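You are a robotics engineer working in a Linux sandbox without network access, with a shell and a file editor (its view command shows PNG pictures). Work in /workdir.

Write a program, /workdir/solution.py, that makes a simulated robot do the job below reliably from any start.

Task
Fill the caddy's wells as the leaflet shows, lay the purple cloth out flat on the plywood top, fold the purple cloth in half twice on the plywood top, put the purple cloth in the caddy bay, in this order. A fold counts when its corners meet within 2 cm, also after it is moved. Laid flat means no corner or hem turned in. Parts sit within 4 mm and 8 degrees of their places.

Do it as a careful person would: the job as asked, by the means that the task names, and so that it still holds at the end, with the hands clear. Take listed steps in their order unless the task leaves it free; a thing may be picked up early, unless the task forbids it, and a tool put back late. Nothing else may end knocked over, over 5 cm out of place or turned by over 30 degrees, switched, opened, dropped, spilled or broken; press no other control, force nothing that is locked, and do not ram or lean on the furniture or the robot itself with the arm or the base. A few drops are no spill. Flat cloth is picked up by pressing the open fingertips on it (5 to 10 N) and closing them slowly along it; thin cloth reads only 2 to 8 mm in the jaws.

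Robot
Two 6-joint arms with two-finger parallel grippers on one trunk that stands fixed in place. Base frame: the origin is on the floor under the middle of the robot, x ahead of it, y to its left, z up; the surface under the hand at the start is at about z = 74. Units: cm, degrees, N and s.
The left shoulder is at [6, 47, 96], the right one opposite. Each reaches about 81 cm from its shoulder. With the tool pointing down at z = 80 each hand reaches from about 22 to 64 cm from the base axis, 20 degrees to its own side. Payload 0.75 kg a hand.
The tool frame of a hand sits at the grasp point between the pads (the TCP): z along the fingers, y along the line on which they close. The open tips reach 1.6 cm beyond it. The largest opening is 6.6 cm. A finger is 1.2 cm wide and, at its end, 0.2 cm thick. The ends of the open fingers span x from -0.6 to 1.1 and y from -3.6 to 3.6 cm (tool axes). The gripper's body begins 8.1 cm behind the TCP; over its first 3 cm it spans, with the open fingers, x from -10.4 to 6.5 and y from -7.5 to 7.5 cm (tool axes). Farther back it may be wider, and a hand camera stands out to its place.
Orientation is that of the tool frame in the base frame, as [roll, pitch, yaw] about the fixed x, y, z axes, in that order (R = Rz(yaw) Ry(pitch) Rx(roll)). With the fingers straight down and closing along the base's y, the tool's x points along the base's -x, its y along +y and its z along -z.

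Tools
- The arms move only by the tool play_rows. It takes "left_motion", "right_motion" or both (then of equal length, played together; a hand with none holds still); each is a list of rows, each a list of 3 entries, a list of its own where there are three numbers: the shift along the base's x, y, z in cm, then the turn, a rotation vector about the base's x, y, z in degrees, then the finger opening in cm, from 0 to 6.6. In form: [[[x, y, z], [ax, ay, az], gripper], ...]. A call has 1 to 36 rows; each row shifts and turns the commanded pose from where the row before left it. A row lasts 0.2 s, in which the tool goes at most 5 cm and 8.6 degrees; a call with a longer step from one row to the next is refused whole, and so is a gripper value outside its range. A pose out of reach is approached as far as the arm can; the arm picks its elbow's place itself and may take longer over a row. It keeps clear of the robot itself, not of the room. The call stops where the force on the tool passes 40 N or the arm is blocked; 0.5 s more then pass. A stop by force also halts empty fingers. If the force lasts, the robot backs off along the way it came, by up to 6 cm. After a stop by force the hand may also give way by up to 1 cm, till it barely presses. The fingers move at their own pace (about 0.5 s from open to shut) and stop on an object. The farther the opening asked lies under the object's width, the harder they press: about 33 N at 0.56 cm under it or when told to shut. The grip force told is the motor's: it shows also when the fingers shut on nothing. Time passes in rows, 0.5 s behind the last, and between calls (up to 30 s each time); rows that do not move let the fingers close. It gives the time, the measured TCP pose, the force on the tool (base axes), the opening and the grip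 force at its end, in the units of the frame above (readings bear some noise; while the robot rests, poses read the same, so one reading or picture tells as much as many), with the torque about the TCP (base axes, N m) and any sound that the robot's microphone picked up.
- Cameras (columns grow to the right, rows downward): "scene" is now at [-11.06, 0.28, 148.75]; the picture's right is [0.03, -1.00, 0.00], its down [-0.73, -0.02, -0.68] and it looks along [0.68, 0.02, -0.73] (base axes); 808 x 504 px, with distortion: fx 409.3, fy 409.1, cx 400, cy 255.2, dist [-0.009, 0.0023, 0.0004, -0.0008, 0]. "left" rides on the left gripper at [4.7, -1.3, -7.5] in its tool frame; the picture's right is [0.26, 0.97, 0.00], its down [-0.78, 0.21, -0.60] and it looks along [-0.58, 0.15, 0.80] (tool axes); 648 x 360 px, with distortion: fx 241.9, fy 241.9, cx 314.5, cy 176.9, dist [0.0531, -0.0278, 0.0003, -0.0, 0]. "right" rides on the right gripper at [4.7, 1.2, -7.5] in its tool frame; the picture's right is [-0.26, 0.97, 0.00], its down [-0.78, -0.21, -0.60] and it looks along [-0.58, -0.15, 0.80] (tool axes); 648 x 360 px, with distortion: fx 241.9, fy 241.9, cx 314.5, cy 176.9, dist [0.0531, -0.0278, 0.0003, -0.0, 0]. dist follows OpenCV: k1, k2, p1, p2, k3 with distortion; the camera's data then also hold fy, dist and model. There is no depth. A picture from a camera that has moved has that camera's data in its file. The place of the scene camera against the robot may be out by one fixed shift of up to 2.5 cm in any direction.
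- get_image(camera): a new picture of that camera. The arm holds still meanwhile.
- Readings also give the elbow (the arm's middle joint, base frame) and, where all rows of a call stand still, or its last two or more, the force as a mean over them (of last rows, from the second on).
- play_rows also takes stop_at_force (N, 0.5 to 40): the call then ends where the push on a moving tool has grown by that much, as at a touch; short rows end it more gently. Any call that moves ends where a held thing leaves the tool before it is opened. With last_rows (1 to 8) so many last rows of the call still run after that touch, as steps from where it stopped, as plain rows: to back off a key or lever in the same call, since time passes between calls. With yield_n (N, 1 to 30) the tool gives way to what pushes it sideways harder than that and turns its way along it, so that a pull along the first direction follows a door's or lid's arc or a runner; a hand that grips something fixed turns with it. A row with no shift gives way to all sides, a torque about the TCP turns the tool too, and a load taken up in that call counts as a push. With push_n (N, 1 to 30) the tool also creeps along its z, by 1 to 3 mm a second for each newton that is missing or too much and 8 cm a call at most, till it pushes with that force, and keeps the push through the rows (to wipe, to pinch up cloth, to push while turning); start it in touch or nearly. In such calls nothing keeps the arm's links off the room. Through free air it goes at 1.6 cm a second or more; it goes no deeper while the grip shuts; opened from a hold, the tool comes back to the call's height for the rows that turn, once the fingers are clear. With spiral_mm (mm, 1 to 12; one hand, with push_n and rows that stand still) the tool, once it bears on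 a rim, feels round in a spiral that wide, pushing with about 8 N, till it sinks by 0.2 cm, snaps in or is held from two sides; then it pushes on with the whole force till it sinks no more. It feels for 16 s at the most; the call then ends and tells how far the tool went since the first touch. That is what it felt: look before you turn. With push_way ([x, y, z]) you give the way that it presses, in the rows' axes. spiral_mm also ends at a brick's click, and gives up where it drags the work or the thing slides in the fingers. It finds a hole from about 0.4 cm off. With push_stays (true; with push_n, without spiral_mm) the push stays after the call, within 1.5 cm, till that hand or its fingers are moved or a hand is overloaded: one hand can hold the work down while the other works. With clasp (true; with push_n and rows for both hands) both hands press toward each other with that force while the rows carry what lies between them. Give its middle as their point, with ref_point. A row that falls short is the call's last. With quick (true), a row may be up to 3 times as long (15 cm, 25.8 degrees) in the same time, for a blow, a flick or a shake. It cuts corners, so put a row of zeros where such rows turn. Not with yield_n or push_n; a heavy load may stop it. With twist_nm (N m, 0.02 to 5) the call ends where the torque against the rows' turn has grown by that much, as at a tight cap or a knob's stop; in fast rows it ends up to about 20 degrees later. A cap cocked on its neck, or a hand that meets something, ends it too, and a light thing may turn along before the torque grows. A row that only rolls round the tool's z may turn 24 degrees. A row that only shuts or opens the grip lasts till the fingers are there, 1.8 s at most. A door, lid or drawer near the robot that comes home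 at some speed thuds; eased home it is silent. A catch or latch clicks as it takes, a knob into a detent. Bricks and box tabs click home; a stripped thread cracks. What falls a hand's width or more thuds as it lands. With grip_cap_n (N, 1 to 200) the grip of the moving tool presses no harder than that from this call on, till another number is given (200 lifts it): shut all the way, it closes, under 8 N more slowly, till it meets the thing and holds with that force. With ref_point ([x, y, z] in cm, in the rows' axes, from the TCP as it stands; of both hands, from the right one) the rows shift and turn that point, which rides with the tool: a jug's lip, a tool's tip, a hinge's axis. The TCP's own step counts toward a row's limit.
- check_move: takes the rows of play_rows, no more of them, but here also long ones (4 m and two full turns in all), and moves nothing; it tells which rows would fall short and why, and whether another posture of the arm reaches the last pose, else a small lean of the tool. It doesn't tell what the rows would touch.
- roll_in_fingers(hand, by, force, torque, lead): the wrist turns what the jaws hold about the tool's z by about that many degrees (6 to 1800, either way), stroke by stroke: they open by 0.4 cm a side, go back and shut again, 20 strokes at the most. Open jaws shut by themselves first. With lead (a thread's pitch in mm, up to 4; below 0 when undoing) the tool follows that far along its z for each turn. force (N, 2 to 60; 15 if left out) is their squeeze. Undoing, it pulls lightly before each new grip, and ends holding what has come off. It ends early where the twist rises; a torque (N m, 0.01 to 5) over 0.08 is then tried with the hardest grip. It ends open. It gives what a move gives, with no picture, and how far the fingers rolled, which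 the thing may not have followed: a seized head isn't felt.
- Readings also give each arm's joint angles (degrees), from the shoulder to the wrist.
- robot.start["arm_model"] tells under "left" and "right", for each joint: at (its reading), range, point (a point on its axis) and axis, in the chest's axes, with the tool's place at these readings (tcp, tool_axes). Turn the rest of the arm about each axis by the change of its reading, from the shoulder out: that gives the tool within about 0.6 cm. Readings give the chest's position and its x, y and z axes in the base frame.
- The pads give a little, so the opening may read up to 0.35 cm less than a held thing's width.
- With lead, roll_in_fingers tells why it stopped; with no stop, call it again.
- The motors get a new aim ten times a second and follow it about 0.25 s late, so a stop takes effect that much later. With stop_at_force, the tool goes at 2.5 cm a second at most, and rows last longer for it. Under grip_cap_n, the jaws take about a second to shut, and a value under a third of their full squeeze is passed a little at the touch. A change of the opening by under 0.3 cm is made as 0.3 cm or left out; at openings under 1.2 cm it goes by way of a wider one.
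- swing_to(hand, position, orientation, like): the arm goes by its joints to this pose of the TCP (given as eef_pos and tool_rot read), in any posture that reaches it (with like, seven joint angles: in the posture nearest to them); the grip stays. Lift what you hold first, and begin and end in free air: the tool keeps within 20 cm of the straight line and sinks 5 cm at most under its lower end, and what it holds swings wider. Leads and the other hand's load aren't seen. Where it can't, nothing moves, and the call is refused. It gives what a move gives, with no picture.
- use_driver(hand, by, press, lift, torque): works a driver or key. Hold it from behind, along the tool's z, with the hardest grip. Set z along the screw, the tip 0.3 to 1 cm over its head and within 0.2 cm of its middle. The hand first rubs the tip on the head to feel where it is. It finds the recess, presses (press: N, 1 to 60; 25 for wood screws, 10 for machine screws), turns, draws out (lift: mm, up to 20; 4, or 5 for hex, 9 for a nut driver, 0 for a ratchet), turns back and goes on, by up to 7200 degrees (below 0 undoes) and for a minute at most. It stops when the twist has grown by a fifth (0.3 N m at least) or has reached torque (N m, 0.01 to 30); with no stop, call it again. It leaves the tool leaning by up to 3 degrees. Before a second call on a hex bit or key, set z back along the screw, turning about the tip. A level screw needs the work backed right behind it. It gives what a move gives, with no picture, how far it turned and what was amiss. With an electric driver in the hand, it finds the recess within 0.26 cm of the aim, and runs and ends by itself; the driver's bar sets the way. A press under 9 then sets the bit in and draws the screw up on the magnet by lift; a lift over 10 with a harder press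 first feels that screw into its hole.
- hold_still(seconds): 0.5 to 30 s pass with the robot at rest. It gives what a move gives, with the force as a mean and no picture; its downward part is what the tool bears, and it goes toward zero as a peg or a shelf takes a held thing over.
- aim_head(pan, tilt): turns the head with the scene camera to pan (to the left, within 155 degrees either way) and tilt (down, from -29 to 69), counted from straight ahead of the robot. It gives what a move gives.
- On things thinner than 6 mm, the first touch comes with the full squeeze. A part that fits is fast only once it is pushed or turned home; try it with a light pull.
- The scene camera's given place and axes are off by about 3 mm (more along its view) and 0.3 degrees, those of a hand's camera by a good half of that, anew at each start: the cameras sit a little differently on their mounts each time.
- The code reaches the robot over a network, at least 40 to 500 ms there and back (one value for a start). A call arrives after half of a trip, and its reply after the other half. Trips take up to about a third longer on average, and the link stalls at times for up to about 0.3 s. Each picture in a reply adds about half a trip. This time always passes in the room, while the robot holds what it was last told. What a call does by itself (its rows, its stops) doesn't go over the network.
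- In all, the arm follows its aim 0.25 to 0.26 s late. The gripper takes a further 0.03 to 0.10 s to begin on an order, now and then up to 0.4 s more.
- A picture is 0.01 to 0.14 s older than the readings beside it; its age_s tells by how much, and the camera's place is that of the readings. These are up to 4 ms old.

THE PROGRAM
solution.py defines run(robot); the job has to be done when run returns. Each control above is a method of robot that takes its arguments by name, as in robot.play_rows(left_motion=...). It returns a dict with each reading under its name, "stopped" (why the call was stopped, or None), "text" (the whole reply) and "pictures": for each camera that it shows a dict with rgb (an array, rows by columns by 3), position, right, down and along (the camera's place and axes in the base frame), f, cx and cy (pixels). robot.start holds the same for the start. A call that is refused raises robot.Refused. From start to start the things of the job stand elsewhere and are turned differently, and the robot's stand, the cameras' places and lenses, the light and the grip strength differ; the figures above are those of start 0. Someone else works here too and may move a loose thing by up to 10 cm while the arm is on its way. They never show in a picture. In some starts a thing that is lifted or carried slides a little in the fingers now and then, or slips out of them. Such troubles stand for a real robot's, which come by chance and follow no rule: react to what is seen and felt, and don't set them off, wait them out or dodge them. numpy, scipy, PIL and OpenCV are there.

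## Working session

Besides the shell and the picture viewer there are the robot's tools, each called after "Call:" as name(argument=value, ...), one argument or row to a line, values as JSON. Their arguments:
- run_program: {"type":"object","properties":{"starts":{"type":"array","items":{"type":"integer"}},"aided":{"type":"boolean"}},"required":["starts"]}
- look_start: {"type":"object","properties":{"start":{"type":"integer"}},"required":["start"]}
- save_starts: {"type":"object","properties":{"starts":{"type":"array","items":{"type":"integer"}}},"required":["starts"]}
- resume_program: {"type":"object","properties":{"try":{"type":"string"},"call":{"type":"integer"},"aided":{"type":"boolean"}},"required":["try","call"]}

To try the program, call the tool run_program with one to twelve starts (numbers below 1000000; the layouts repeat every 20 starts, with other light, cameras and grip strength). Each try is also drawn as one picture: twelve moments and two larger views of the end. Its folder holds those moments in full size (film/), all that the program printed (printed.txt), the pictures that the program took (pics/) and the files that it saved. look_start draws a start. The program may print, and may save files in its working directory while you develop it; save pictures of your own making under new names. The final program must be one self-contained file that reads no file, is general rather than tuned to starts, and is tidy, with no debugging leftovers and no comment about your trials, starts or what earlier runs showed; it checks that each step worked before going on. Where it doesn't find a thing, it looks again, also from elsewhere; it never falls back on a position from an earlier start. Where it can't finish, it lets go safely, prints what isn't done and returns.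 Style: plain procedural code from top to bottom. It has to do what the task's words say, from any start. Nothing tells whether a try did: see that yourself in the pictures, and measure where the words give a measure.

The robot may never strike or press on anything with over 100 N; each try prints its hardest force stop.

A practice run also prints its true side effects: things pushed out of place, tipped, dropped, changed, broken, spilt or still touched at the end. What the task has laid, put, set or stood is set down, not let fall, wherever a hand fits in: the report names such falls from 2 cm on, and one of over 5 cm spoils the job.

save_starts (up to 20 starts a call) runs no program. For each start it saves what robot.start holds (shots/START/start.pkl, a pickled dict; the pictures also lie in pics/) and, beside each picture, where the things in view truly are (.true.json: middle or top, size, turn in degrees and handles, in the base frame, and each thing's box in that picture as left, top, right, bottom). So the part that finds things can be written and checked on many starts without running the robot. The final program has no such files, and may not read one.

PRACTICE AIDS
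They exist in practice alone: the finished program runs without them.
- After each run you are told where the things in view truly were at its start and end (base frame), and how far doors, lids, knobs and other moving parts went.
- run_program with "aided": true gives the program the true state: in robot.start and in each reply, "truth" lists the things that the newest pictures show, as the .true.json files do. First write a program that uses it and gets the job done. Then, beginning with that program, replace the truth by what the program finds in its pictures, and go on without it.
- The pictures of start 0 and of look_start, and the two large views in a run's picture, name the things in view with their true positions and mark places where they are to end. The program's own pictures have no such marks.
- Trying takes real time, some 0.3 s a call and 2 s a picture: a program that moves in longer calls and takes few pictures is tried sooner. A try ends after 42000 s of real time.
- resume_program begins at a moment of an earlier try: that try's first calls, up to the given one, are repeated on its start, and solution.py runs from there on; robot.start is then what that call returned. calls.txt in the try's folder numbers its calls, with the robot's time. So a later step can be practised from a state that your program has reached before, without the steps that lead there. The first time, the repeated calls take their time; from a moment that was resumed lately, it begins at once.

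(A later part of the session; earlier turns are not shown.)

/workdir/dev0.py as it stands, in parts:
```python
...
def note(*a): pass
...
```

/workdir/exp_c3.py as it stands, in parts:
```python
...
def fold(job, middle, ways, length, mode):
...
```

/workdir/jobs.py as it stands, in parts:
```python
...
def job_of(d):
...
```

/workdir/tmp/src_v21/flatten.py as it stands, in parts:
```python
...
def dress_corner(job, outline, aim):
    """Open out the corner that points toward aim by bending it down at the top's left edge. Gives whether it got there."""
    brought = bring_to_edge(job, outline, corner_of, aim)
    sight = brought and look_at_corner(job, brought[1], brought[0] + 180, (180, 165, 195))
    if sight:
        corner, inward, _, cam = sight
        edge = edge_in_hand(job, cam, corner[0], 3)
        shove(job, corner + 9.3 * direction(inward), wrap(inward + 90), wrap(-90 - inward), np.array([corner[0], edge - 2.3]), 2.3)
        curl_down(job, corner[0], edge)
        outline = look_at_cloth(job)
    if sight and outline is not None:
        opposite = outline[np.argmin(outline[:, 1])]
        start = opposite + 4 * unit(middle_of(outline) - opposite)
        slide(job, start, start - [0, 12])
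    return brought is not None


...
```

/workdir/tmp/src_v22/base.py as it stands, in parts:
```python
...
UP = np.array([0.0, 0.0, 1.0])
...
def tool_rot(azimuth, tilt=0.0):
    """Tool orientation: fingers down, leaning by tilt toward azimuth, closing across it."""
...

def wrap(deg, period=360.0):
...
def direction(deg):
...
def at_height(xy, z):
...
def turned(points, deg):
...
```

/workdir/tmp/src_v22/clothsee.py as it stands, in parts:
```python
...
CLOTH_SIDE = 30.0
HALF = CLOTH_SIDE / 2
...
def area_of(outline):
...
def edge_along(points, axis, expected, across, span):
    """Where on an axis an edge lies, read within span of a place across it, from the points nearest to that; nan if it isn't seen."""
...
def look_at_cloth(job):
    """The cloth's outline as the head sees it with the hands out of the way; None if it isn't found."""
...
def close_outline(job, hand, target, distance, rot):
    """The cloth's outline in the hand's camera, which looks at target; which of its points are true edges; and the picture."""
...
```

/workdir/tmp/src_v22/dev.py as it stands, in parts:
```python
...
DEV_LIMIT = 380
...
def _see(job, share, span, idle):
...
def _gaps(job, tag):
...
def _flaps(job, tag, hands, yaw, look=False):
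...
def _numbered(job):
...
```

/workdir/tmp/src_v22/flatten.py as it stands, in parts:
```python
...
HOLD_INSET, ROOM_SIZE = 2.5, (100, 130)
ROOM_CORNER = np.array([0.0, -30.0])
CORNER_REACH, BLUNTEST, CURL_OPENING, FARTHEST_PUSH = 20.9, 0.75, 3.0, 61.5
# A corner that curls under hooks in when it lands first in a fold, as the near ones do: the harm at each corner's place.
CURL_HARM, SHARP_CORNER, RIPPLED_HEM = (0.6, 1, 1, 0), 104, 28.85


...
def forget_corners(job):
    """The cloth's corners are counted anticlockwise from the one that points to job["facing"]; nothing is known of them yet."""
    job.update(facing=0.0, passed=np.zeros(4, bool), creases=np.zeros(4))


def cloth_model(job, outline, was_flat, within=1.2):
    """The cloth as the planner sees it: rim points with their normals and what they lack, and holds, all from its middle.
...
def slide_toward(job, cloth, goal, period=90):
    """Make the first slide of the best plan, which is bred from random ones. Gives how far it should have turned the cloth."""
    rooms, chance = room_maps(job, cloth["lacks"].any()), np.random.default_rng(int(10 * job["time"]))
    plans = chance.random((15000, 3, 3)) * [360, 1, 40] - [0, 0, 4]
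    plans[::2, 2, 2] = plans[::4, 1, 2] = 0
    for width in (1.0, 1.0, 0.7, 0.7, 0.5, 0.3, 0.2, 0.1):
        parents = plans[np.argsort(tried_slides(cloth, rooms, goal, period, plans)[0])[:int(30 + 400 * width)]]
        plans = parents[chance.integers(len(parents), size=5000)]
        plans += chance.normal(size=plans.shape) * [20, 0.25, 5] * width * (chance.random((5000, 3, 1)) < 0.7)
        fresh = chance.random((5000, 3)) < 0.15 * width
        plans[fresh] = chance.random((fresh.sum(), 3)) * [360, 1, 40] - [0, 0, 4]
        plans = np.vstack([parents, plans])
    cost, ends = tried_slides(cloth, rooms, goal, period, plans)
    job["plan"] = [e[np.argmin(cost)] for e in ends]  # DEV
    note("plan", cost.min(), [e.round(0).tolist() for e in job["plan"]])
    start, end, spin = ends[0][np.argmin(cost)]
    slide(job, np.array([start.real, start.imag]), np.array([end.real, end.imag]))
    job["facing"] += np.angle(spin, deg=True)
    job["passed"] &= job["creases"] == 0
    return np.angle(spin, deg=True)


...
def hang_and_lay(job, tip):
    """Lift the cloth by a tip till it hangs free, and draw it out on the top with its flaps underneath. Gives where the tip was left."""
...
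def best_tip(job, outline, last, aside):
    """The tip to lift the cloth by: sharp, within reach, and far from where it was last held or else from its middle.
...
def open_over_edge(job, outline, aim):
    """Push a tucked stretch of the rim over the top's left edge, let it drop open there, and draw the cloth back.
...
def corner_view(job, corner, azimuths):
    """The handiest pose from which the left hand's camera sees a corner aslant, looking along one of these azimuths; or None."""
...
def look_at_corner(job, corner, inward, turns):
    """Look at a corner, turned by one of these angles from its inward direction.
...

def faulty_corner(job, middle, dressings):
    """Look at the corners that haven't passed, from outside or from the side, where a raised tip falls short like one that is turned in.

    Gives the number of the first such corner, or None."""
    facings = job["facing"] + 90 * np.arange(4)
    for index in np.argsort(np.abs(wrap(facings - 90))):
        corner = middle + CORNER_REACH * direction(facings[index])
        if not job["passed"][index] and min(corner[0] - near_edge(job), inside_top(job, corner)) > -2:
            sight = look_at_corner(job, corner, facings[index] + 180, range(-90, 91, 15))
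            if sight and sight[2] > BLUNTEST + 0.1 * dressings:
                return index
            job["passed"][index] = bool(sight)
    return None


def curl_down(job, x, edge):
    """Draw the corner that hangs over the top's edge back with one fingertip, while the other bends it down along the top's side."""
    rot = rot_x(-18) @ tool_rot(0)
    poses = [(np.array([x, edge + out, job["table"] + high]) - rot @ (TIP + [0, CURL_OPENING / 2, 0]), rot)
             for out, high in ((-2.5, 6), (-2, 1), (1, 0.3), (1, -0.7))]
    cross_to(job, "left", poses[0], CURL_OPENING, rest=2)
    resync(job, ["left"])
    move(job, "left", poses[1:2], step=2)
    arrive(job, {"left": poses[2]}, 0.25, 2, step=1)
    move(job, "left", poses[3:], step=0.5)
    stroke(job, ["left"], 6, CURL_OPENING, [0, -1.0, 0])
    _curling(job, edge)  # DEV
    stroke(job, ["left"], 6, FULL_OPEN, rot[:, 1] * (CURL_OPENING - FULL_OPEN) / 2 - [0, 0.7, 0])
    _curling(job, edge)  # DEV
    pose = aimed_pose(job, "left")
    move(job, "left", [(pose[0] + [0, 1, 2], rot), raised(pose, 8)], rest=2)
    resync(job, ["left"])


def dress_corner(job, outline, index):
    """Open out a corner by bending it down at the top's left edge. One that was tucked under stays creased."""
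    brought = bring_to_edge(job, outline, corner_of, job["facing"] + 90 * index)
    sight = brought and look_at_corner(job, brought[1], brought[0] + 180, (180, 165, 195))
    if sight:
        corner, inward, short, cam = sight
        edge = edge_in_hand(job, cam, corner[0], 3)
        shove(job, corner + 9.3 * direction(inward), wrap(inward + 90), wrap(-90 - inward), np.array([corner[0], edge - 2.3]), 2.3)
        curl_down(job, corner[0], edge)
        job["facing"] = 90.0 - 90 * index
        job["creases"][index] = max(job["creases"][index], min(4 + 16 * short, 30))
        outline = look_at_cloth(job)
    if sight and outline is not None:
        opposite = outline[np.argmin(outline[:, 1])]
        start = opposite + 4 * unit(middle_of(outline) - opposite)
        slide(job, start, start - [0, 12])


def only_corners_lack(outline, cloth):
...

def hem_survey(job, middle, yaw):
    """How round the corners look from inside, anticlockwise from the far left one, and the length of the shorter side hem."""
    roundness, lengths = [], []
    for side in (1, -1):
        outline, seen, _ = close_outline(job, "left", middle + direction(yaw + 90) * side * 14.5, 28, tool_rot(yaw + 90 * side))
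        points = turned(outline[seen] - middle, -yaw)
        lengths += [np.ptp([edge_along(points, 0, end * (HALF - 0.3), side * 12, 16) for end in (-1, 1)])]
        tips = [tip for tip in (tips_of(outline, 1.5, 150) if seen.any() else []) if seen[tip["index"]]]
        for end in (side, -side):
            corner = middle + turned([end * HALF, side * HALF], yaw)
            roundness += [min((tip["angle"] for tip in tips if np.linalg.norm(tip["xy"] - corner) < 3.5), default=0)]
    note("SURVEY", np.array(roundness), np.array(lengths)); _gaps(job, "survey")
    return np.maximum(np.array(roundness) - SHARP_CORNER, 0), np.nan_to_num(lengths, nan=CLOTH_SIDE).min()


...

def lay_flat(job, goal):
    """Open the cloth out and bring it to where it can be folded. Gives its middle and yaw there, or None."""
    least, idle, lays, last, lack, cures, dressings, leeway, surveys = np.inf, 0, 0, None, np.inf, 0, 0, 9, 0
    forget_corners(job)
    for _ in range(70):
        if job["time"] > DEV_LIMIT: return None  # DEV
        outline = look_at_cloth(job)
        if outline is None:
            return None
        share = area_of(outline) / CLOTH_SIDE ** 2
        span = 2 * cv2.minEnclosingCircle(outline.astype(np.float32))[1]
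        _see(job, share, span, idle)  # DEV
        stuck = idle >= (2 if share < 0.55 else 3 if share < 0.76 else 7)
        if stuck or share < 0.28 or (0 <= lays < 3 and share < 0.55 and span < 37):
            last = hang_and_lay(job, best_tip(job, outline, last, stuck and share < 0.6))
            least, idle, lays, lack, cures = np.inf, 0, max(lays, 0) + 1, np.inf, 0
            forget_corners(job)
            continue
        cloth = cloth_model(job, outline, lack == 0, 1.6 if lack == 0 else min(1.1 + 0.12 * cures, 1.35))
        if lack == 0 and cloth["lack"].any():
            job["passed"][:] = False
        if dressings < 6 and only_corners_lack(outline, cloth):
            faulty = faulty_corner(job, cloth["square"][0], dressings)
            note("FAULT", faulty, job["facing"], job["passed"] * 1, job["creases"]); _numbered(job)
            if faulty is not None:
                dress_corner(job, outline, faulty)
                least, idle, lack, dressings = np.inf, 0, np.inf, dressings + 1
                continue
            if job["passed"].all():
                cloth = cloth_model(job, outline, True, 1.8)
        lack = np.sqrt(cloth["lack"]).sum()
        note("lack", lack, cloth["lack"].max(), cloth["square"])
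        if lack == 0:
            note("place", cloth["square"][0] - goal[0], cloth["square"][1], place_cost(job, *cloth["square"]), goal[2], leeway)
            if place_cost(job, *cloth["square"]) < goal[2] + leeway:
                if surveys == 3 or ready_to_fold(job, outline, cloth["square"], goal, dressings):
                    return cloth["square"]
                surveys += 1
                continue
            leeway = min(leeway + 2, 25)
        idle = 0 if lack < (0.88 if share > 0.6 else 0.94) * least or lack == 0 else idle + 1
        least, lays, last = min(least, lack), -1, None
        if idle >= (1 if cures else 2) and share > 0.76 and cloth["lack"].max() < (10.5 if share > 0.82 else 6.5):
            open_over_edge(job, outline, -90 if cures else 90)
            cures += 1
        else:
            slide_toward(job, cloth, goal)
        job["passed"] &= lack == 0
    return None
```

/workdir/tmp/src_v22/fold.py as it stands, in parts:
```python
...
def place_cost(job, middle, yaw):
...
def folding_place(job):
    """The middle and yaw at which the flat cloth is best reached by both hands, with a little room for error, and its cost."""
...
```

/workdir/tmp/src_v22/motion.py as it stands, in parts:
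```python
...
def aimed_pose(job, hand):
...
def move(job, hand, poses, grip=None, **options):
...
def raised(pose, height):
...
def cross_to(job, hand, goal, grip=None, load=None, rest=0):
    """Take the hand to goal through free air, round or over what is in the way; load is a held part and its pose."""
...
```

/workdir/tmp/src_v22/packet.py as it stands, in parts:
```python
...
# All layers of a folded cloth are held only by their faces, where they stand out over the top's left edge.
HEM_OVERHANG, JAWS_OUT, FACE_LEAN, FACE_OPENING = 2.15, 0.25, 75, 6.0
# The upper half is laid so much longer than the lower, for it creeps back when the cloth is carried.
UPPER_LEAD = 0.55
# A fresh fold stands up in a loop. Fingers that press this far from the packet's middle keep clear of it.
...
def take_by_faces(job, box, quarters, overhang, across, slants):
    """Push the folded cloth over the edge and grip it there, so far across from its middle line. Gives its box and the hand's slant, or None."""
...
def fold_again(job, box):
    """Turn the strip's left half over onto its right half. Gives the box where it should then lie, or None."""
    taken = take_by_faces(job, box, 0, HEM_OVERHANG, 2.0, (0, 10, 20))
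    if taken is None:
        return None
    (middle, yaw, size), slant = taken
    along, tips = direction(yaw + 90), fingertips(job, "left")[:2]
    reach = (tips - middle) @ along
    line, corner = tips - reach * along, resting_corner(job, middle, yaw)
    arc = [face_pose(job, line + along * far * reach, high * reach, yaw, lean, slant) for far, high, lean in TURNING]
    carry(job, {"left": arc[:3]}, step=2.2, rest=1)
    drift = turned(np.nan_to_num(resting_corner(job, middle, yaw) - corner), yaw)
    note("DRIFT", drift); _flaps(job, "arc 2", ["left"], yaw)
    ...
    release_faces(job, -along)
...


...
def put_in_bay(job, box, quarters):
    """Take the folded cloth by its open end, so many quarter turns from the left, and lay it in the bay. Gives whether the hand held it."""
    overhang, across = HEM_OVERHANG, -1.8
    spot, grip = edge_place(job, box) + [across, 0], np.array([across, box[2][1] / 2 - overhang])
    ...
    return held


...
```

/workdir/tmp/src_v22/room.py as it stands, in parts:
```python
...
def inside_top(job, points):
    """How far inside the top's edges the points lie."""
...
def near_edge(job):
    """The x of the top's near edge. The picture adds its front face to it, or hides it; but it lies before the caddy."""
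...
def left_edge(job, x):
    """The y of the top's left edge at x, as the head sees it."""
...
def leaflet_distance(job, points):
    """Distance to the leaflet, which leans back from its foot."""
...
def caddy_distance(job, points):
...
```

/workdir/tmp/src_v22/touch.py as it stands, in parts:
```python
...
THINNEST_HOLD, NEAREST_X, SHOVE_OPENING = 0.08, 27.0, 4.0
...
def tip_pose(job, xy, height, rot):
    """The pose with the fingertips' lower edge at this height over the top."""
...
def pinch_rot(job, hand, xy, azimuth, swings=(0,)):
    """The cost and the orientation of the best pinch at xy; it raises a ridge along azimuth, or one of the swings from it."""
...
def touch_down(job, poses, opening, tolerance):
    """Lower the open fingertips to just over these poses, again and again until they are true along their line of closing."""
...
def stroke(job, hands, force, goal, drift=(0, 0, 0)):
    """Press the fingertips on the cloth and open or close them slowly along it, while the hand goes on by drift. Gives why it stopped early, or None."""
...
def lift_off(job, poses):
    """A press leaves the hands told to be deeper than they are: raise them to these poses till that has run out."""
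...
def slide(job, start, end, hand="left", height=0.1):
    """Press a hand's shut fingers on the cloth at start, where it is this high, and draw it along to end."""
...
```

```bash
cd /workdir && python3 - <<'E'
import re
p='src/flatten.py';s=open(p).read()
s=s.replace('''CORNER_REACH, BLUNTEST, CURL_OPENING, FARTHEST_PUSH = 20.9, 0.75, 3.0, 61.5
# A corner that curls under hooks in when it lands first in a fold, as the near ones do: the harm at each corner's place.
CURL_HARM, SHARP_CORNER, RIPPLED_HEM = (0.6, 1, 1, 0), 104, 28.85
''','''CORNER_REACH, CURL_OPENING, FARTHEST_PUSH, RIPPLED_HEM = 20.9, 3.0, 61.5, 28.85
# How far a good corner's tip may fall short of where its hems meet, before and after it has been arched.
BLUNTEST = (0.75, 1.35)
ARCH_INSET, ARCH_WIDE, ARCH_NARROW = 0.8, 6.0, 1.2
''')
s=s.replace('''job.update(facing=0.0, passed=np.zeros(4, bool), creases=np.zeros(4))''','''job.update(facing=0.0, passed=np.zeros(4, bool), arched=np.zeros(4, bool))''')
s=s.replace('''    job["passed"] &= job["creases"] == 0
    return np.angle''','''    return np.angle''')
a=s.index('def faulty_corner');b=s.index('def curl_down')
s=s[:a]+'''def arch_pose(job, corner, inward):
    """The pose with one open fingertip on a corner's tip and the other on its diagonal; None where the hand or the cloth lacks room."""
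    centre, beyond = corner + direction(inward) * (ARCH_INSET + ARCH_WIDE / 2), at_height(corner - 2.5 * direction(inward), job["table"])
    cost, rot = pinch_rot(job, "left", centre, inward + 90, (0, -8, 8, 180, 172, 188))
    room = min(beyond[0] - NEAREST_X, inside_top(job, beyond) - 0.5, caddy_distance(job, beyond) - 1, leaflet_distance(job, beyond) - 2)
    note("arch cost", cost, room)
    return tip_pose(job, centre, 0, rot) if cost < 30 and room > 0 else None


def arch_corner(job, pose, inward):
    """A tip that curls under would hook in when it lands in a fold. Push it inward till the cloth arches up, and draw it out again.

    The hand drifts so that the inner finger never pushes a ripple into the cloth."""
    way = at_height(direction(inward), 0) * (ARCH_WIDE - ARCH_NARROW) / 2
    cross_to(job, "left", raised(pose, 6), ARCH_WIDE)
    touch_down(job, {"left": pose}, ARCH_WIDE, 0.12)
    stroke(job, ["left"], 8, ARCH_NARROW, 0.6 * way)
    _flaps(job, "arched", ["left"], inward)  # DEV
    stroke(job, ["left"], 8, ARCH_WIDE, -1.6 * way)
    lift_off(job, {"left": (pose[0] - way + 3 * UP, pose[1])})
    move(job, "left", [raised(aimed_pose(job, "left"), 5)])


def tend_corner(job, outline, middle, dressings):
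    """Look at the corners from outside or from the side, where a raised tip falls short like one that is turned in.

    The first that needs it is dressed or arched. Gives which of the two was done, or None."""
    facings = job["facing"] + 90 * np.arange(4)
    for index in np.argsort(np.abs(wrap(facings - 90))):
        corner, inward = middle + CORNER_REACH * direction(facings[index]), facings[index] + 180
        to_arch = not job["arched"][index] and arch_pose(job, corner, inward) is not None
        if to_arch or (not job["passed"][index] and min(corner[0] - near_edge(job), inside_top(job, corner)) > -2):
            sight = look_at_corner(job, corner, inward, range(-90, 91, 15)) or look_at_corner(job, corner, inward, range(105, 256, 15))
            note("FAULT", index, sight and sight[2], job["passed"] * 1, job["arched"] * 1); _numbered(job)
            if sight and dressings < 6 and sight[2] > BLUNTEST[int(job["arched"][index])] + 0.1 * dressings:
                dress_corner(job, outline, index)
                return "dressed"
            job["passed"][index] = bool(sight)
            pose = sight and to_arch and arch_pose(job, *sight[:2])
            if pose:
                arch_corner(job, pose, sight[1])
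                job["arched"][index] = True
                return "arched"
    return None


'''+s[b:]
s=s.replace('''"""Open out a corner by bending it down at the top's left edge. One that was tucked under stays creased."""''','''"""Open out a corner by bending it down at the top's left edge."""''')
s=s.replace('''        corner, inward, short, cam = sight
''','''        corner, inward, _, cam = sight
''')
s=s.replace('''        job["creases"][index] = max(job["creases"][index], min(4 + 16 * short, 30))
''','''        job["passed"][index] = job["arched"][index] = False
''')
a=s.index('def hem_survey');b=s.index('def lay_flat')
s=s[:a]+'''def rippled_hem(job, middle, yaw):
    """Whether the left or the right hem is seen to be shorter than it would be if it lay smooth."""
    lengths = []
    for side in (1, -1):
        outline, seen, _ = close_outline(job, "left", middle + direction(yaw + 90) * side * 14.5, 28, tool_rot(yaw + 90 * side))
        points = turned(outline[seen] - middle, -yaw)
        lengths += [np.ptp([edge_along(points, 0, end * (HALF - 0.3), side * 12, 16) for end in (-1, 1)])]
    note("SURVEY", np.array(lengths)); _gaps(job, "survey")
    return np.nan_to_num(lengths, nan=CLOTH_SIDE).min() < RIPPLED_HEM


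def working_place(job):
    """The middle and yaw at which the left hand reaches all four corners of the flat cloth."""
    return np.array([max(46.5, near_edge(job) + 19), max(31, job["caddy"]["pos"][1] + 36)]), 0.0


'''+s[b:]
open(p,'w').write(s)
E
cat > t117.py <<'E'
from jobs import *
import sys
for d in ['044_start%d'%k for k in range(140,152)]+['045_start%d'%k for k in range(152,160)]:
    job=job_of(d);m,y=working_place(job);g=folding_place(job)
    out=[]
    for dy in (0,):
      for f in (45,135,225,315):
        c=m+CORNER_REACH*direction(f);inw=f+180
        centre=c+direction(inw)*3.8;beyond=at_height(c-2.5*direction(inw),74)
        cost,rot=pinch_rot(job,'left',centre,inw+90,(0,-8,8,180,172,188))
        room=[beyond[0]-27,inside_top(job,beyond)-.5,caddy_distance(job,beyond)-1,leaflet_distance(job,beyond)-2]
        v=corner_view(job,c+2*direction(inw),inw+np.arange(-90,91,15))
        out.append('%5.1f/%4.1f(%d)%s'%(cost,min(room),np.argmin(room),' ' if v is not None else '!'))
    print(d[9:],'near %.0f caddy %.0f %.0f left %.0f'%(near_edge(job),*job['caddy']['pos'][:2],left_edge(job,45)),'leaflet',None if job['leaflet'] is None else job['leaflet'].round(0).tolist(),'work',m.round(0),'fold',g[0].round(0),*out)
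E
cat dev0.py | head -20; time python3 t117.py
```

```text
import time,types,sys,lib0,pickle
from runlib import *
for _f in open('/workdir/src/ORDER').read().split(): exec(compile(open(f'/workdir/src/{_f}.py').read(),_f+'.py','exec'))
np.set_printoptions(precision=2,suppress=True,linewidth=200)
def note(*a): pass
def grid(ims,cols,f='tmp/a.png'):
    H=max(i.shape[0] for i in ims);W=max(i.shape[1] for i in ims)
    ims=[np.pad(i,((0,H-i.shape[0]),(0,W-i.shape[1]),(0,0))) for i in ims]
    while len(ims)%cols: ims.append(ims[0]*0)
    cv2.imwrite(f,np.vstack([np.hstack(ims[k:k+cols]) for k in range(0,len(ims),cols)])[:,:,::-1])
def cloth_tile(cam,t,label,size=260,half=24,shift=0):
    o=outline_of(cam,74.3)
    if o is None: return np.zeros((size,size,3),np.uint8)
    c=(o.max(0)+o.min(0))/2;cell=2*half/size
    im=top_view(cam,cam['rgb'],(c[0]-half,c[0]+half-cell/2),(c[1]-half,c[1]+half-cell/2),74.3,cell)[0][::-1,::-1].copy()
    im=np.clip(im*(150/max(np.percentile(im.mean(2),80),1)),0,255).astype(np.uint8)
    px=lambda p:tuple(int(round(v)) for v in (size-1-(p[1]-c[1]+half)/cell,size-1-(p[0]-c[0]+half)/cell))
    for p in o[::4]: cv2.circle(im,px(p),0,(255,255,255),-1)
    for k in tips_of(o):
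        cv2.line(im,px(k['xy']),px(k['xy']+direction(k['inward'])*2),(255,0,0),1);cv2.putText(im,'%d'%k['angle'],px(k['xy']-direction(k['inward'])*2+[-.5,1.5]),0,.33,(0,0,0),1)
140 near 22 caddy 42 -11 left 64 leaflet [[71.0, -22.0], [67.0, 19.0]] work [46. 31.] fold [38. 16.]   1.1/15.5(1)    1.6/ 3.0(0)    0.1/ 3.0(0)    2.3/ 2.1(3) 
141 near 29 caddy 52 -11 left 65 leaflet [[70.0, -25.0], [73.0, 16.0]] work [48. 31.] fold [44. 18.]   1.1/16.5(1)    1.6/ 2.2(1)    0.1/ 3.7(1)    6.9/ 5.8(3)!
142 near 21 caddy 41 -2 left 73 leaflet [[70.0, -18.0], [70.0, 24.0]] work [46. 34.] fold [35. 28.]   1.3/21.2(1)    1.3/ 3.0(0)    0.1/ 3.0(0)    2.1/ 5.3(3) 
143 near 15 caddy 35 -5 left 69 leaflet [[63.0, -20.0], [59.0, 21.0]] work [46. 31.] fold [31. 23.]   1.2/20.6(1)    1.5/ 3.0(0)    0.1/ 3.0(0)  207.4/-5.7(3)!
144 near 26 caddy 46 -6 left 70 leaflet [[75.0, -29.0], [71.0, 12.0]] work [46. 31.] fold [41. 23.]   1.2/21.1(1)    1.5/ 3.0(0)    0.0/ 3.0(0)    2.2/ 6.3(3) 
145 near 16 caddy 36 -6 left 69 leaflet [[64.0, -34.0], [66.0, 7.0]] work [46. 31.] fold [31. 22.]   1.4/20.6(1)    1.4/ 3.0(0)    0.2/ 3.0(0)    3.3/ 5.0(3)!
146 near 24 caddy 46 -20 left 55 leaflet [[73.0, -37.0], [71.0, 5.0]] work [46. 31.] fold [40. 10.]   1.3/ 6.7(1)    1.5/ 3.0(0)    0.1/ 3.0(0)    9.0/ 9.6(3)!
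147 near 16 caddy 36 -3 left 72 leaflet [[58.0, -13.0], [60.0, 28.0]] work [46. 33.] fold [32. 25.]   1.2/18.5(3)    1.6/ 3.0(0)    0.0/ 3.0(0)  182.8/-5.5(3)!
148 near 26 caddy 47 -5 left 70 leaflet [[67.0, -15.0], [70.0, 26.0]] work [46. 31.] fold [42. 25.]   1.1/20.1(3)    1.6/ 3.0(0)    0.1/ 3.0(0)    2.2/ 3.8(3)!
149 near 26 caddy 47 -5 left 71 leaflet [[69.0, -15.0], [73.0, 26.0]] work [46. 31.] fold [40. 25.]   1.2/21.4(3)    1.6/ 3.0(0)    0.0/ 3.0(0)    2.2/ 6.9(3)!
150 near 25 caddy 45 -9 left 66 leaflet [[69.0, -25.0], [74.0, 17.0]] work [46. 31.] fold [40. 18.]   1.2/17.5(1)    1.6/ 3.0(0)    0.0/ 3.0(0)   17.8/ 8.5(3)!
151 near 26 caddy 47 -5 left 70 leaflet [[77.0, -36.0], [73.0, 6.0]] work [46. 31.] fold [40. 25.]   1.2/21.5(1)    1.6/ 3.0(0)    0.1/ 3.0(0)    2.2/ 8.0(2) 
152 near 27 caddy 47 -15 left 60 leaflet [[73.0, -24.0], [76.0, 18.0]] work [46. 31.] fold [43. 13.]   1.2/12.3(1)    1.5/ 3.0(0)    0.0/ 3.0(0)    2.2/10.9(3) 
153 near 25 caddy 45 -14 left 61 leaflet [[73.0, -36.0], [68.0, 6.0]] work [46. 31.] fold [41. 13.]   1.2/12.7(1)    1.6/ 3.0(0)    0.0/ 3.0(0)   15.9/ 7.3(3)!
154 near 26 caddy 47 -4 left 71 leaflet [[75.0, -18.0], [75.0, 24.0]] work [46. 32.] fold [41. 26.]   1.2/21.5(1)    1.5/ 3.0(0)    0.0/ 3.0(0)    2.2/ 8.0(2)!
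155 near 15 caddy 35 -14 left 60 leaflet [[63.0, -36.0], [61.0, 5.0]] work [46. 31.] fold [36. 14.]   1.1/12.0(1)    1.7/ 3.0(0)    0.1/ 3.0(0)   14.4/ 6.7(3)!
156 near 22 caddy 42 -3 left 72 leaflet [[69.0, -23.0], [72.0, 19.0]] work [46. 33.] fold [38. 25.]   1.2/21.7(1)    1.6/ 3.0(0)    0.0/ 3.0(0)    3.2/ 6.4(3)!
157 near 30 caddy 51 -11 left 64 leaflet [[77.0, -30.0], [81.0, 11.0]] work [50. 31.] fold [46. 17.]   1.2/15.7(1)    1.6/ 3.0(1)    0.0/ 4.2(1)   16.8/13.6(3)!
158 near 22 caddy 42 -9 left 66 leaflet [[68.0, -38.0], [67.0, 4.0]] work [46. 31.] fold [38. 18.]   1.1/17.7(1)    1.7/ 3.0(0)    0.1/ 3.0(0)    5.0/ 8.8(3)!
159 near 26 caddy 47 -6 left 68 leaflet [[76.0, -27.0], [74.0, 15.0]] work [46. 31.] fold [40. 22.]   1.3/19.7(1)    1.4/ 3.0(0)    0.1/ 3.0(0)    2.1/ 9.3(3) 
real	6m59.992s
user	7m2.664s
sys	0m3.292s
```

```bash
cd /workdir && python3 - <<'E'
p='src/flatten.py';s=open(p).read()
s=s.replace('''    return np.array([max(46.5, near_edge(job) + 19), max(31, job["caddy"]["pos"][1] + 36)]), 0.0
''','''    return np.array([max(47, near_edge(job) + 19.5), left_edge(job, 47) - 22]), 0.0
''')
s=s.replace('''    room = min(beyond[0] - NEAREST_X, inside_top(job, beyond) - 0.5, caddy_distance(job, beyond) - 1, leaflet_distance(job, beyond) - 2)
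''','''    room = min(beyond[0] - max(NEAREST_X, near_edge(job)), inside_top(job, beyond), caddy_distance(job, beyond), leaflet_distance(job, beyond) - 2)
''')
a=s.index('def lay_flat')
s=s[:a]+'''def lay_flat(job, goal):
    """Open the cloth out and bring it to where it can be folded. Gives its middle and yaw there, or None."""
    least, idle, lays, last, lack, cures, dressings, leeway, tours, smoothings = np.inf, 0, 0, None, np.inf, 0, 0, 9, 0, 0
    forget_corners(job)
    for _ in range(80):
        if job["time"] > DEV_LIMIT: return None  # DEV
        outline = look_at_cloth(job)
        if outline is None:
            return None
        share = area_of(outline) / CLOTH_SIDE ** 2
        span = 2 * cv2.minEnclosingCircle(outline.astype(np.float32))[1]
        _see(job, share, span, idle)  # DEV
        stuck = idle >= (2 if share < 0.55 else 3 if share < 0.76 else 7)
        if stuck or share < 0.28 or (0 <= lays < 3 and share < 0.55 and span < 37):
            last = hang_and_lay(job, best_tip(job, outline, last, stuck and share < 0.6))
            least, idle, lays, lack, cures, tours = np.inf, 0, max(lays, 0) + 1, np.inf, 0, 0
            forget_corners(job)
            continue
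        cloth = cloth_model(job, outline, lack == 0, 1.6 if lack == 0 else min(1.1 + 0.12 * cures, 1.35))
        if lack == 0 and cloth["lack"].any():
            job["passed"][:] = False
        if only_corners_lack(outline, cloth):
            tended = tend_corner(job, outline, cloth["square"][0], dressings)
            if tended == "dressed":
                least, idle, lack, dressings = np.inf, 0, np.inf, dressings + 1
            if tended:
                continue
            if job["passed"].all():
                cloth = cloth_model(job, outline, True, 1.8)
        lack, (middle, yaw) = np.sqrt(cloth["lack"]).sum(), cloth["square"]
        note("lack", lack, cloth["lack"].max(), cloth["square"], job["passed"] * 1, job["arched"] * 1)
        to_arch = tours < 4 and not job["arched"].all()
        if lack == 0 and to_arch:
            tours += 1
        elif lack == 0 and place_cost(job, middle, yaw) > goal[2] + leeway:
            note("place", middle - goal[0], yaw, place_cost(job, middle, yaw), goal[2], leeway)
            leeway = min(leeway + 2, 25)
        elif lack == 0:
            if smoothings == 2 or not rippled_hem(job, middle, yaw):
                return middle, yaw
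            slide(job, middle + direction(yaw) * (HALF - HOLD_INSET), middle + direction(yaw) * (HALF + 2))
            smoothings += 1
            continue
        idle = 0 if lack < (0.88 if share > 0.6 else 0.94) * least or lack == 0 else idle + 1
        least, lays, last = min(least, lack), -1, None
        if idle >= (1 if cures else 2) and share > 0.76 and cloth["lack"].max() < (10.5 if share > 0.82 else 6.5):
            open_over_edge(job, outline, -90 if cures else 90)
            cures += 1
        else:
            slide_toward(job, cloth, working_place(job) if to_arch else goal)
        job["passed"] &= lack == 0
    return None
'''
open(p,'w').write(s)
p='src/packet.py';s=open(p).read()
s=s.replace('HEM_OVERHANG, JAWS_OUT, FACE_LEAN, FACE_OPENING = 2.15, 0.25, 75, 6.0','STRIP_OVERHANG, PACKET_OVERHANG, JAWS_OUT, FACE_LEAN, FACE_OPENING = 2.0, 2.15, 0.25, 75, 6.0')
s=s.replace('take_by_faces(job, box, 0, HEM_OVERHANG, 2.0,','take_by_faces(job, box, 0, STRIP_OVERHANG, 2.0,')
s=s.replace('overhang, across = HEM_OVERHANG, -1.8','overhang, across = PACKET_OVERHANG, -1.8')
s=s.replace('UPPER_LEAD = 0.55','UPPER_LEAD = 0.7')
open(p,'w').write(s)
E
diff tmp/src_v20/packet.py src/packet.py; sed -i 's/beyond\[0\]-27/beyond[0]-max(27,near_edge(job))/' t117.py; time python3 t117.py | cut -c1-4,50-
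```

```text
6,8c6
< HEM_OVERHANG, JAWS_OUT, FACE_LEAN, FACE_OPENING = 2.0, 0.25, 75, 6.0
< # The jaws count the layers at the corners: a tip that is turned in makes one more. The most that one, two and four layers read.
< THICKEST = {1: 0.18, 2: 0.29, 4: 0.45}
---
> STRIP_OVERHANG, PACKET_OVERHANG, JAWS_OUT, FACE_LEAN, FACE_OPENING = 2.0, 2.15, 0.25, 75, 6.0
10c8
< UPPER_LEAD = 0.45
---
> UPPER_LEAD = 0.7
112,126c110,111
< def easiest(job, choices, poses_of):
<     """The choice whose poses are least awkward for the left hand; each choice begins with its own cost."""
<     costs = [choice[0] + sum(max(awkwardness(job, "left", pose, 1.0) - 5, 0) for pose in poses_of(*choice[1:])) for choice in choices]
<     note("easiest", min(costs), choices[int(np.argmin(costs))])
<     return choices[int(np.argmin(costs))][1:]
< 
< 
< def face_attitude(job, spot, yaw, slants):
<     """The handiest lean, and the handiest of these slants, for a grip at this spot of the edge."""
<     choices = [(0.3 * abs(lean - FACE_LEAN) + 0.1 * slant, lean, slant) for lean in range(45, 81, 5) for slant in slants]
<     return easiest(job, choices, lambda lean, slant: [below_rim(job, spot, 4, -2.3, yaw, lean, slant)])
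< 
< 
< def grip_faces(job, spot, attitude):
<     """Close the left hand on the cloth that stands out at this spot of the edge, the lower finger rising along the top's side."""
---
> def grip_faces(job, spot, *attitude):
>     """Shut the left hand on the cloth that stands out at this spot of the edge, the lower finger rising along the top's side."""
133c118
<     drift = face_pose(job, spot + [0, JAWS_OUT], 0.4, *attitude)[0] - low[0]
---
>     drift = face_pose(job, spot - [0, 0.1], 0.45, *attitude)[0] - low[0]
135a121
>     return THINNEST_HOLD < job["left"]["opening"] < 2.0
138,142c124,128
< def leave_faces(job, spot, attitude):
<     """Open the left hand at this spot of the edge and take it away, leaving the cloth as it lies."""
<     set_grip(job, "left", 2.0)
<     move(job, "left", [below_rim(job, spot, 1.2, -2.3, *attitude)], FACE_OPENING, step=0.6, rest=2)
<     move(job, "left", [below_rim(job, spot, 4, height, *attitude) for height in (-2.3, 2.5)], step=2.5)
---
> def easiest(job, choices, poses_of):
>     """The choice whose poses are least awkward for the left hand; each choice begins with its own cost."""
>     costs = [choice[0] + sum(max(awkwardness(job, "left", pose, 1.0) - 5, 0) for pose in poses_of(*choice[1:])) for choice in choices]
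>     note("easiest", min(costs), choices[int(np.argmin(costs))])
>     return choices[int(np.argmin(costs))][1:]
152,178c138,139
< def lifting_path(job, yaw, slant):
<     """The poses in which the cloth is lifted from a grip at the edge."""
<     spot = fingertips(job, "left")[:2]
<     return [face_pose(job, spot - direction(yaw + 90) * far, high, yaw, lean, slant)
<             for far, high, lean in ((1.75, 5, 45), (6, 11.5, 22), (12, 18, 12))]
< 
< 
< def unfold(job, spot, attitude):
<     """Work the jaws outward from their grip till they hold only what stands out farthest, and draw the cloth out by that."""
<     out, stride = 0.8, 0.3
<     for _ in range(14):
<         out += stride
<         set_grip(job, "left", 2.0)
<         move(job, "left", [face_pose(job, spot + [0, out], 0.2, *attitude)], step=0.5, rest=1)
<         set_grip(job, "left", 0, 3)
<         note("UNFOLD", out, fingertips(job, "left")[1] - spot[1], job["left"]["opening"])
<         if not holds_cloth(job, ["left"]):
<             stride = -0.2
<         elif stride < 0 or job["left"]["opening"] < THICKEST[1]:
<             break
<     draw_out(job, lifting_path(job, attitude[0], attitude[2]), 0)
< 
< 
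< def take_by_faces(job, box, quarters, overhang, across, slants, thickest):
<     """Push the folded cloth over the edge and grip it there, so far across from its middle line. Gives its box and the hand's slant.
< 
<     The corners on that side are felt first; if they are too thick, the cloth is unfolded. Gives None then, or if the grip fails."""
---
> def take_by_faces(job, box, quarters, overhang, across, slants):
>     """Push the folded cloth over the edge and grip it there, so far across from its middle line. Gives its box and the hand's slant, or None."""
184,196c145,149
<         yaw, along = box[1], direction(box[1] + 90)
<         lines = [box[0] + turned([far, 0], yaw) for far in (math.copysign(box[2][0] / 2 - 1.3, across), across)]
<         corners, spot = (line + along * (edge - line[1]) / along[1] for line in lines)
<         attitude = (yaw, *face_attitude(job, corners, yaw, (0, 10, 20, -10)))
<         grip_faces(job, corners, attitude)
<         note("GAUGE", job["left"]["opening"], thickest); _gaps(job, "gauge")
<         if job["left"]["opening"] > thickest:
<             unfold(job, corners, attitude)
<             return None
<         leave_faces(job, corners, attitude)
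<         lean, slant = face_attitude(job, spot, yaw, slants)
<         grip_faces(job, spot, (yaw, lean, slant))
<         if THINNEST_HOLD < job["left"]["opening"] < 2.0:
---
>         along, line = direction(box[1] + 90), box[0] + turned([across, 0], box[1])
>         spot = line + along * (edge - line[1]) / along[1]
>         choices = [(0.3 * abs(lean - FACE_LEAN) + 0.1 * slant, lean, slant) for lean in range(45, 81, 5) for slant in slants]
>         lean, slant = easiest(job, choices, lambda lean, slant: [below_rim(job, spot, 4, -2.3, box[1], lean, slant)])
>         if grip_faces(job, spot, box[1], lean, slant):
209c162
< def fold_again(job, box, thickest):
---
> def fold_again(job, box):
211c164
<     taken = take_by_faces(job, box, 0, HEM_OVERHANG, 2.0, (0, 10, 20), thickest)
---
>     taken = take_by_faces(job, box, 0, STRIP_OVERHANG, 2.0, (0, 10, 20))
247c200
< def put_in_bay(job, box, quarters, thickest):
---
> def put_in_bay(job, box, quarters):
249,250c202,203
<     overhang, across = HEM_OVERHANG + 0.2, -1.8
<     spot, grip = edge_place(job, box) + [across, 0], np.array([across, box[2][1] / 2 - overhang + JAWS_OUT])
---
>     overhang, across = PACKET_OVERHANG, -1.8
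>     spot, grip = edge_place(job, box) + [across, 0], np.array([across, box[2][1] / 2 - overhang])
254c207
<     taken = take_by_faces(job, box, quarters, overhang, across, [slant], thickest)
---
>     taken = take_by_faces(job, box, quarters, overhang, across, [slant])
261c214,215
<     path, laying = lifting_path(job, yaw, slant), bay_path(job, turned(spot - middle, -yaw), short, slant)
---
>     path = [face_pose(job, spot - along * far, high, yaw, lean, slant) for far, high, lean in ((1.75, 5, 45), (6, 11.5, 22), (12, 18, 12))]
>     laying = bay_path(job, turned(spot - middle, -yaw), short, slant)
140 -22.0], [67.0, 19.0]] work [47. 42.] fold [38. 16.]   1.5/ 4.7(1)    1.0/ 3.5(0)    0.3/ 3.5(0)    2.0/ 4.5(3) 
141 -25.0], [73.0, 16.0]] work [48. 43.] fold [44. 18.]   1.5/ 4.7(1)    1.0/ 2.1(1)    0.4/ 3.0(0)    1.9/10.0(3) 
142 18.0], [70.0, 24.0]] work [47. 51.] fold [35. 28.]   1.8/ 4.4(1)    0.4/ 3.5(0)    0.9/ 3.5(0)    1.6/10.3(3) 
143 20.0], [59.0, 21.0]] work [47. 47.] fold [31. 23.]   1.7/ 4.6(1)    0.7/ 3.5(0)    0.7/ 3.5(0)    1.7/ 6.3(3) 
144 29.0], [71.0, 12.0]] work [47. 48.] fold [41. 23.]   1.8/ 4.4(1)    0.5/ 3.5(0)    0.7/ 3.5(0)    1.7/18.1(3) 
145 34.0], [66.0, 7.0]] work [47. 47.] fold [31. 22.]   1.9/ 4.5(1)    0.5/ 3.5(0)    0.8/ 3.5(0)    1.6/20.7(3) 
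146 -37.0], [71.0, 5.0]] work [47. 33.] fold [40. 10.]   1.3/ 4.5(1)    1.4/ 3.5(0)    0.1/ 3.5(0)    5.2/11.0(3)!
147 13.0], [60.0, 28.0]] work [47. 50.] fold [32. 25.]   1.7/ 4.6(1)    0.7/ 3.5(0)    0.7/ 3.5(0)    1.7/ 2.2(3) 
148 15.0], [70.0, 26.0]] work [47. 48.] fold [42. 25.]   1.7/ 4.7(1)    0.6/ 3.5(0)    0.6/ 3.5(0)    1.8/ 5.8(3) 
149 15.0], [73.0, 26.0]] work [47. 49.] fold [40. 25.]   1.8/ 4.6(1)    0.5/ 3.5(0)    0.7/ 3.5(0)    1.7/ 9.0(3) 
150 25.0], [74.0, 17.0]] work [47. 44.] fold [40. 18.]   1.6/ 4.7(1)    0.9/ 3.5(0)    0.5/ 3.5(0)    1.8/12.3(3) 
151 36.0], [73.0, 6.0]] work [47. 48.] fold [40. 25.]   1.7/ 4.7(1)    0.6/ 3.5(0)    0.6/ 3.5(0)    1.7/24.8(2) 
152 -24.0], [76.0, 18.0]] work [47. 38.] fold [43. 13.]   1.5/ 4.8(1)    1.0/ 3.2(0)    0.3/ 3.2(0)    2.0/11.3(3) 
153 -36.0], [68.0, 6.0]] work [47. 39.] fold [41. 13.]   1.5/ 4.6(1)    1.1/ 3.5(0)    0.3/ 3.5(0)    1.9/14.7(3) 
154 18.0], [75.0, 24.0]] work [47. 49.] fold [41. 26.]   1.8/ 4.7(1)    0.6/ 3.5(0)    0.7/ 3.5(0)    1.7/12.0(3) 
155 -36.0], [61.0, 5.0]] work [47. 38.] fold [36. 14.]   1.4/ 4.7(1)    1.2/ 3.5(0)    0.2/ 3.5(0)    2.1/13.9(3) 
156 23.0], [72.0, 19.0]] work [47. 50.] fold [38. 25.]   1.8/ 4.6(1)    0.6/ 3.5(0)    0.7/ 3.5(0)    1.7/13.9(3) 
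157 -30.0], [81.0, 11.0]] work [50. 42.] fold [46. 17.]   1.5/ 4.6(1)    1.0/ 3.0(0)    0.5/ 3.0(0)    1.9/18.2(3) 
158 38.0], [67.0, 4.0]] work [47. 44.] fold [38. 18.]   1.5/ 4.6(1)    0.9/ 3.5(0)    0.3/ 3.5(0)    1.9/21.3(3) 
159 27.0], [74.0, 15.0]] work [47. 46.] fold [40. 22.]   1.8/ 4.5(1)    0.6/ 3.5(0)    0.7/ 3.5(0)    1.7/15.9(3) 
real	0m15.135s
user	0m15.254s
sys	0m0.060s
```

```bash
cd /workdir && head -5 t110.py | cut -c1-250; python3 t110.py 044 045 058 | cut -c1-200
```

```text
# decomposition of the second fold's error along the strip
import re,ast,glob,sys,numpy as np
from t71 import arr
rows=[]
for d in sorted(sum([glob.glob('runs/%s_start*'%r) for r in sys.argv[1:]],[])):
140 over 2.4 depth 1.8 0.2 right -28.0 -27.9 | laid: lower -1.7 -1.6 upper -2.0 -0.5 | f2 y 0.4 -1.4 z 0.5 0.5 x -0.4 -1.5 hold 0.24 0.22 drift [0.01, 0.0] z 1.6
141 over 2.0 depth 1.4 1.7 right -27.9 -28.2 | laid: lower -0.9 -1.3 upper -2.0 -1.3 | f2 y 0.9 0.6 z 0.0 0.7 x -0.0 -0.4 hold 0.24 0.22 drift [0.2, -0.02] z 1.8
142 over 2.0 depth 1.6 1.2 right -28.4 -27.6 | laid: lower -1.3 -0.6 upper -1.9 -1.2 | f2 y 0.9 0.2 z 0.8 0.9 x 0.1 -0.3 hold 0.22 0.19 drift [0.07, 0.02] z 1.6
143 over 1.9 depth 1.1 1.2 right -28.4 -28.3 | laid: lower -0.9 -0.7 upper -1.0 -1.3 | f2 y 0.9 1.0 z 0.5 0.6 x 0.3 0.0 hold 0.27 0.27 drift [0.09, 0.01] z 1.8
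144 over 1.8 depth 1.9 2.3 right -27.4 -27.9 | laid: lower -0.5 -1.0 upper -2.1 -2.1 | f2 y 1.4 1.2 z 0.3 0.5 x 0.1 -0.3 hold 0.24 0.24 drift [-0.02, -0.05] z 1.6
145 over 1.6 depth 1.2 1.1 right -28.6 -28.1 | laid: lower -1.2 -0.8 upper -1.8 -0.8 | f2 y 1.0 0.6 z 0.1 1.0 x 0.4 0.1 hold 0.32 0.29 drift [0.0, -0.01] z 1.6
146 over 2.1 depth 1.6 1.5 right -28.0 -28.1 | laid: lower -1.1 -1.1 upper -1.1 -0.9 | f2 y 0.4 -0.1 z 0.8 0.8 x 0.1 -0.5 hold 0.25 0.25 drift [0.01, -0.03] z 1.5
147 over 1.7 depth 1.1 1.1 right -28.2 -28.0 | laid: lower -0.3 -0.4 upper -1.5 -1.0 | f2 y 1.5 1.5 z 0.1 0.4 x 0.3 -0.5 hold 0.23 0.26 drift [-0.03, 0.03] z 1.7
148 over 1.9 depth 1.2 1.4 right -28.3 -28.4 | laid: lower -1.1 -1.2 upper -1.9 -1.7 | f2 y 0.8 0.6 z 0.2 0.5 x 0.8 0.5 hold 0.26 0.26 drift [0.12, -0.05] z 1.6
149 over 2.0 depth 1.9 1.6 right -28.0 -27.6 | laid: lower -1.5 -1.1 upper -1.7 -1.2 | f2 y 0.7 0.2 z 0.2 0.5 x 0.0 -0.5 hold 0.26 0.26 drift [-0.0, 0.0] z 1.7
150 over 1.9 depth -0.2 0.2 right -29.5 -29.5 | laid: lower -0.4 -0.6 upper -1.3 -1.2 | f2 y 0.6 0.7 z 0.1 0.9 x -0.1 -1.0 hold 0.24 0.24 drift [0.03, 0.0] z 1.6
152 over 1.8 depth 1.3 1.9 right -27.7 -28.1 | laid: lower -0.7 -1.3 upper -1.2 -1.5 | f2 y 0.7 0.8 z 0.7 0.7 x 0.3 -0.1 hold 0.24 0.24 drift [-0.0, 0.04] z 1.6
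153 over 2.1 depth 1.6 1.5 right -28.3 -28.1 | laid: lower -1.6 -1.5 upper -2.0 -2.0 | f2 y 0.8 0.5 z 0.4 0.5 x 0.0 -0.4 hold 0.27 0.27 drift [0.01, -0.01] z 1.6
154 over 1.9 depth 1.2 1.6 right -27.9 -27.7 | laid: lower -1.3 -1.6 upper -1.5 -1.4 | f2 y 0.1 -0.1 z 0.4 0.8 x 0.9 0.4 hold 0.22 0.22 drift [0.01, 0.01] z 1.5
155 over 1.7 depth 0.4 2.2 right -27.5 -27.6 | laid: lower -0.5 -0.7 upper 0.4 -0.2 | f2 y -0.6 1.2 z 1.3 2.1 x -1.3 -0.2 hold 0.34 0.28 drift [0.0, 0.0] z 1.5
156 over 1.8 depth 1.9 1.8 right -28.0 -27.7 | laid: lower -0.9 -0.8 upper -1.4 -1.2 | f2 y 0.9 0.6 z 0.3 0.5 x 0.0 -0.6 hold 0.23 0.22 drift [0.0, 0.0] z 1.7
157 over 1.7 depth 0.8 1.0 right -28.8 -28.7 | laid: lower -1.7 -1.7 upper -0.1 -0.6 | f2 y -1.2 -0.3 z 2.3 3.1 x -0.9 -0.2 hold 0.31 0.29 drift [0.04, 0.03] z 1.5
158 over 1.8 depth 1.6 2.0 right -26.4 -28.0 | laid: lower 0.6 -1.0 upper -1.8 -1.9 | f2 y 1.8 1.9 z 0.4 0.6 x 0.9 0.4 hold 0.26 0.24 drift [0.01, -0.0] z 1.5
159 over 1.7 depth 1.0 1.1 right -28.1 -28.1 | laid: lower -0.6 -0.8 upper -1.1 -0.7 | f2 y 0.5 0.2 z 0.6 1.3 x 0.5 0.1 hold 0.24 0.21 drift [0.01, -0.05] z 1.6
160 over 1.9 depth 1.3 1.1 right -28.5 -28.0 | laid: lower -1.3 -0.8 upper -1.2 -0.8 | f2 y 0.2 -0.1 z 0.6 1.5 x -0.2 -0.8 hold 0.28 0.3 drift [-0.0, 0.0] z 1.3
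161 over 1.7 depth 1.3 1.5 right -28.1 -28.2 | laid: lower -0.6 -0.5 upper -1.3 -1.4 | f2 y 0.8 0.9 z 0.3 0.6 x 0.0 -0.4 hold 0.26 0.26 drift [0.05, -0.02] z 1.6
162 over 2.0 depth 1.3 1.8 right -27.9 -28.0 | laid: lower -1.2 -1.3 upper -1.8 -1.6 | f2 y 0.6 0.6 z 0.1 0.4 x -0.6 -0.9 hold 0.25 0.25 drift [0.02, 0.0] z 1.6
163 over 1.8 depth 0.8 0.7 right -29.1 -29.0 | laid: lower -0.6 -0.6 upper -1.8 -1.0 | f2 y 1.2 0.5 z 0.4 1.0 x 0.4 0.2 hold 0.23 0.23 drift [-0.0, -0.01] z 1.6
165 over 2.0 depth 1.2 1.2 right -28.2 -27.7 | laid: lower -0.7 -0.3 upper -1.9 -1.6 | f2 y 1.2 1.1 z 0.0 0.6 x -0.2 -1.4 hold 0.3 0.29 drift [-0.04, -0.01] z 1.7
168 over 2.3 depth 0.2 0.6 right -28.3 -27.7 | laid: lower -2.4 -2.3 upper -1.8 0.2 | f2 y -0.6 -1.2 z 0.0 0.9 x 0.8 0.4 hold 0.23 0.22 drift [-0.03, -0.02] z 1.7
169 over 1.8 depth 1.7 2.0 right -27.7 -27.7 | laid: lower -0.8 -0.8 upper -1.8 -1.5 | f2 y 0.9 0.9 z 0.3 1.7 x 0.6 -0.1 hold 0.25 0.25 drift [-0.05, -0.0] z 1.6
171 over 2.2 depth 1.8 1.5 right -27.8 -27.0 | laid: lower -1.0 -0.4 upper -1.3 -1.0 | f2 y 0.8 0.4 z 2.1 2.3 x 0.5 0.0 hold 0.23 0.21 drift [0.04, -0.01] z 1.7
172 over 2.1 depth 1.4 1.2 right -28.3 -27.7 | laid: lower -1.7 -1.2 upper -2.0 -1.6 | f2 y 0.5 -0.0 z 0.7 0.9 x 0.1 -0.4 hold 0.23 0.23 drift [0.0, -0.01] z 1.5
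174 over 1.9 depth 1.1 1.7 right -27.9 -28.4 | laid: lower -1.6 -2.1 upper -1.6 -1.7 | f2 y -0.2 -0.1 z 0.3 0.5 x 0.9 0.6 hold 0.22 0.22 drift [0.01, -0.0] z 1.6
177 over 2.1 depth 1.7 2.4 right -27.4 -27.9 | laid: lower -1.0 -1.6 upper -1.8 -1.3 | f2 y 0.7 0.7 z 0.3 1.4 x 0.5 -0.2 hold 0.23 0.23 drift [0.07, -0.02] z 1.4
178 over 2.0 depth 1.2 2.1 right -27.4 -27.8 | laid: lower -0.9 -1.2 upper -0.2 -1.7 | f2 y -1.0 0.4 z 0.3 0.3 x -1.6 -0.4 hold 0.26 0.24 drift [0.02, 0.02] z 1.6
180 over 1.8 depth 1.1 1.8 right -27.9 -28.4 | laid: lower -1.2 -1.6 upper -1.1 -1.7 | f2 y 0.1 0.2 z 0.8 1.0 x -0.3 -0.4 hold 0.25 0.25 drift [0.02, -0.01] z 1.6
183 over 2.1 depth 2.1 2.3 right -27.3 -27.5 | laid: lower -0.9 -1.2 upper -1.7 -1.4 | f2 y 1.4 0.9 z 0.3 0.5 x 0.0 -0.2 hold 0.25 0.25 drift [0.0, 0.01] z 1.5
[  1.93   1.29   1.47 -28.04 -28.02  -1.02  -1.08  -1.46  -1.24   0.57
   0.46   0.5    0.92   0.08  -0.28]
[0.18 0.49 0.55 0.55 0.45 0.54 0.48 0.57 0.5  0.68 0.67 0.51 0.61 0.58
 0.48]
```

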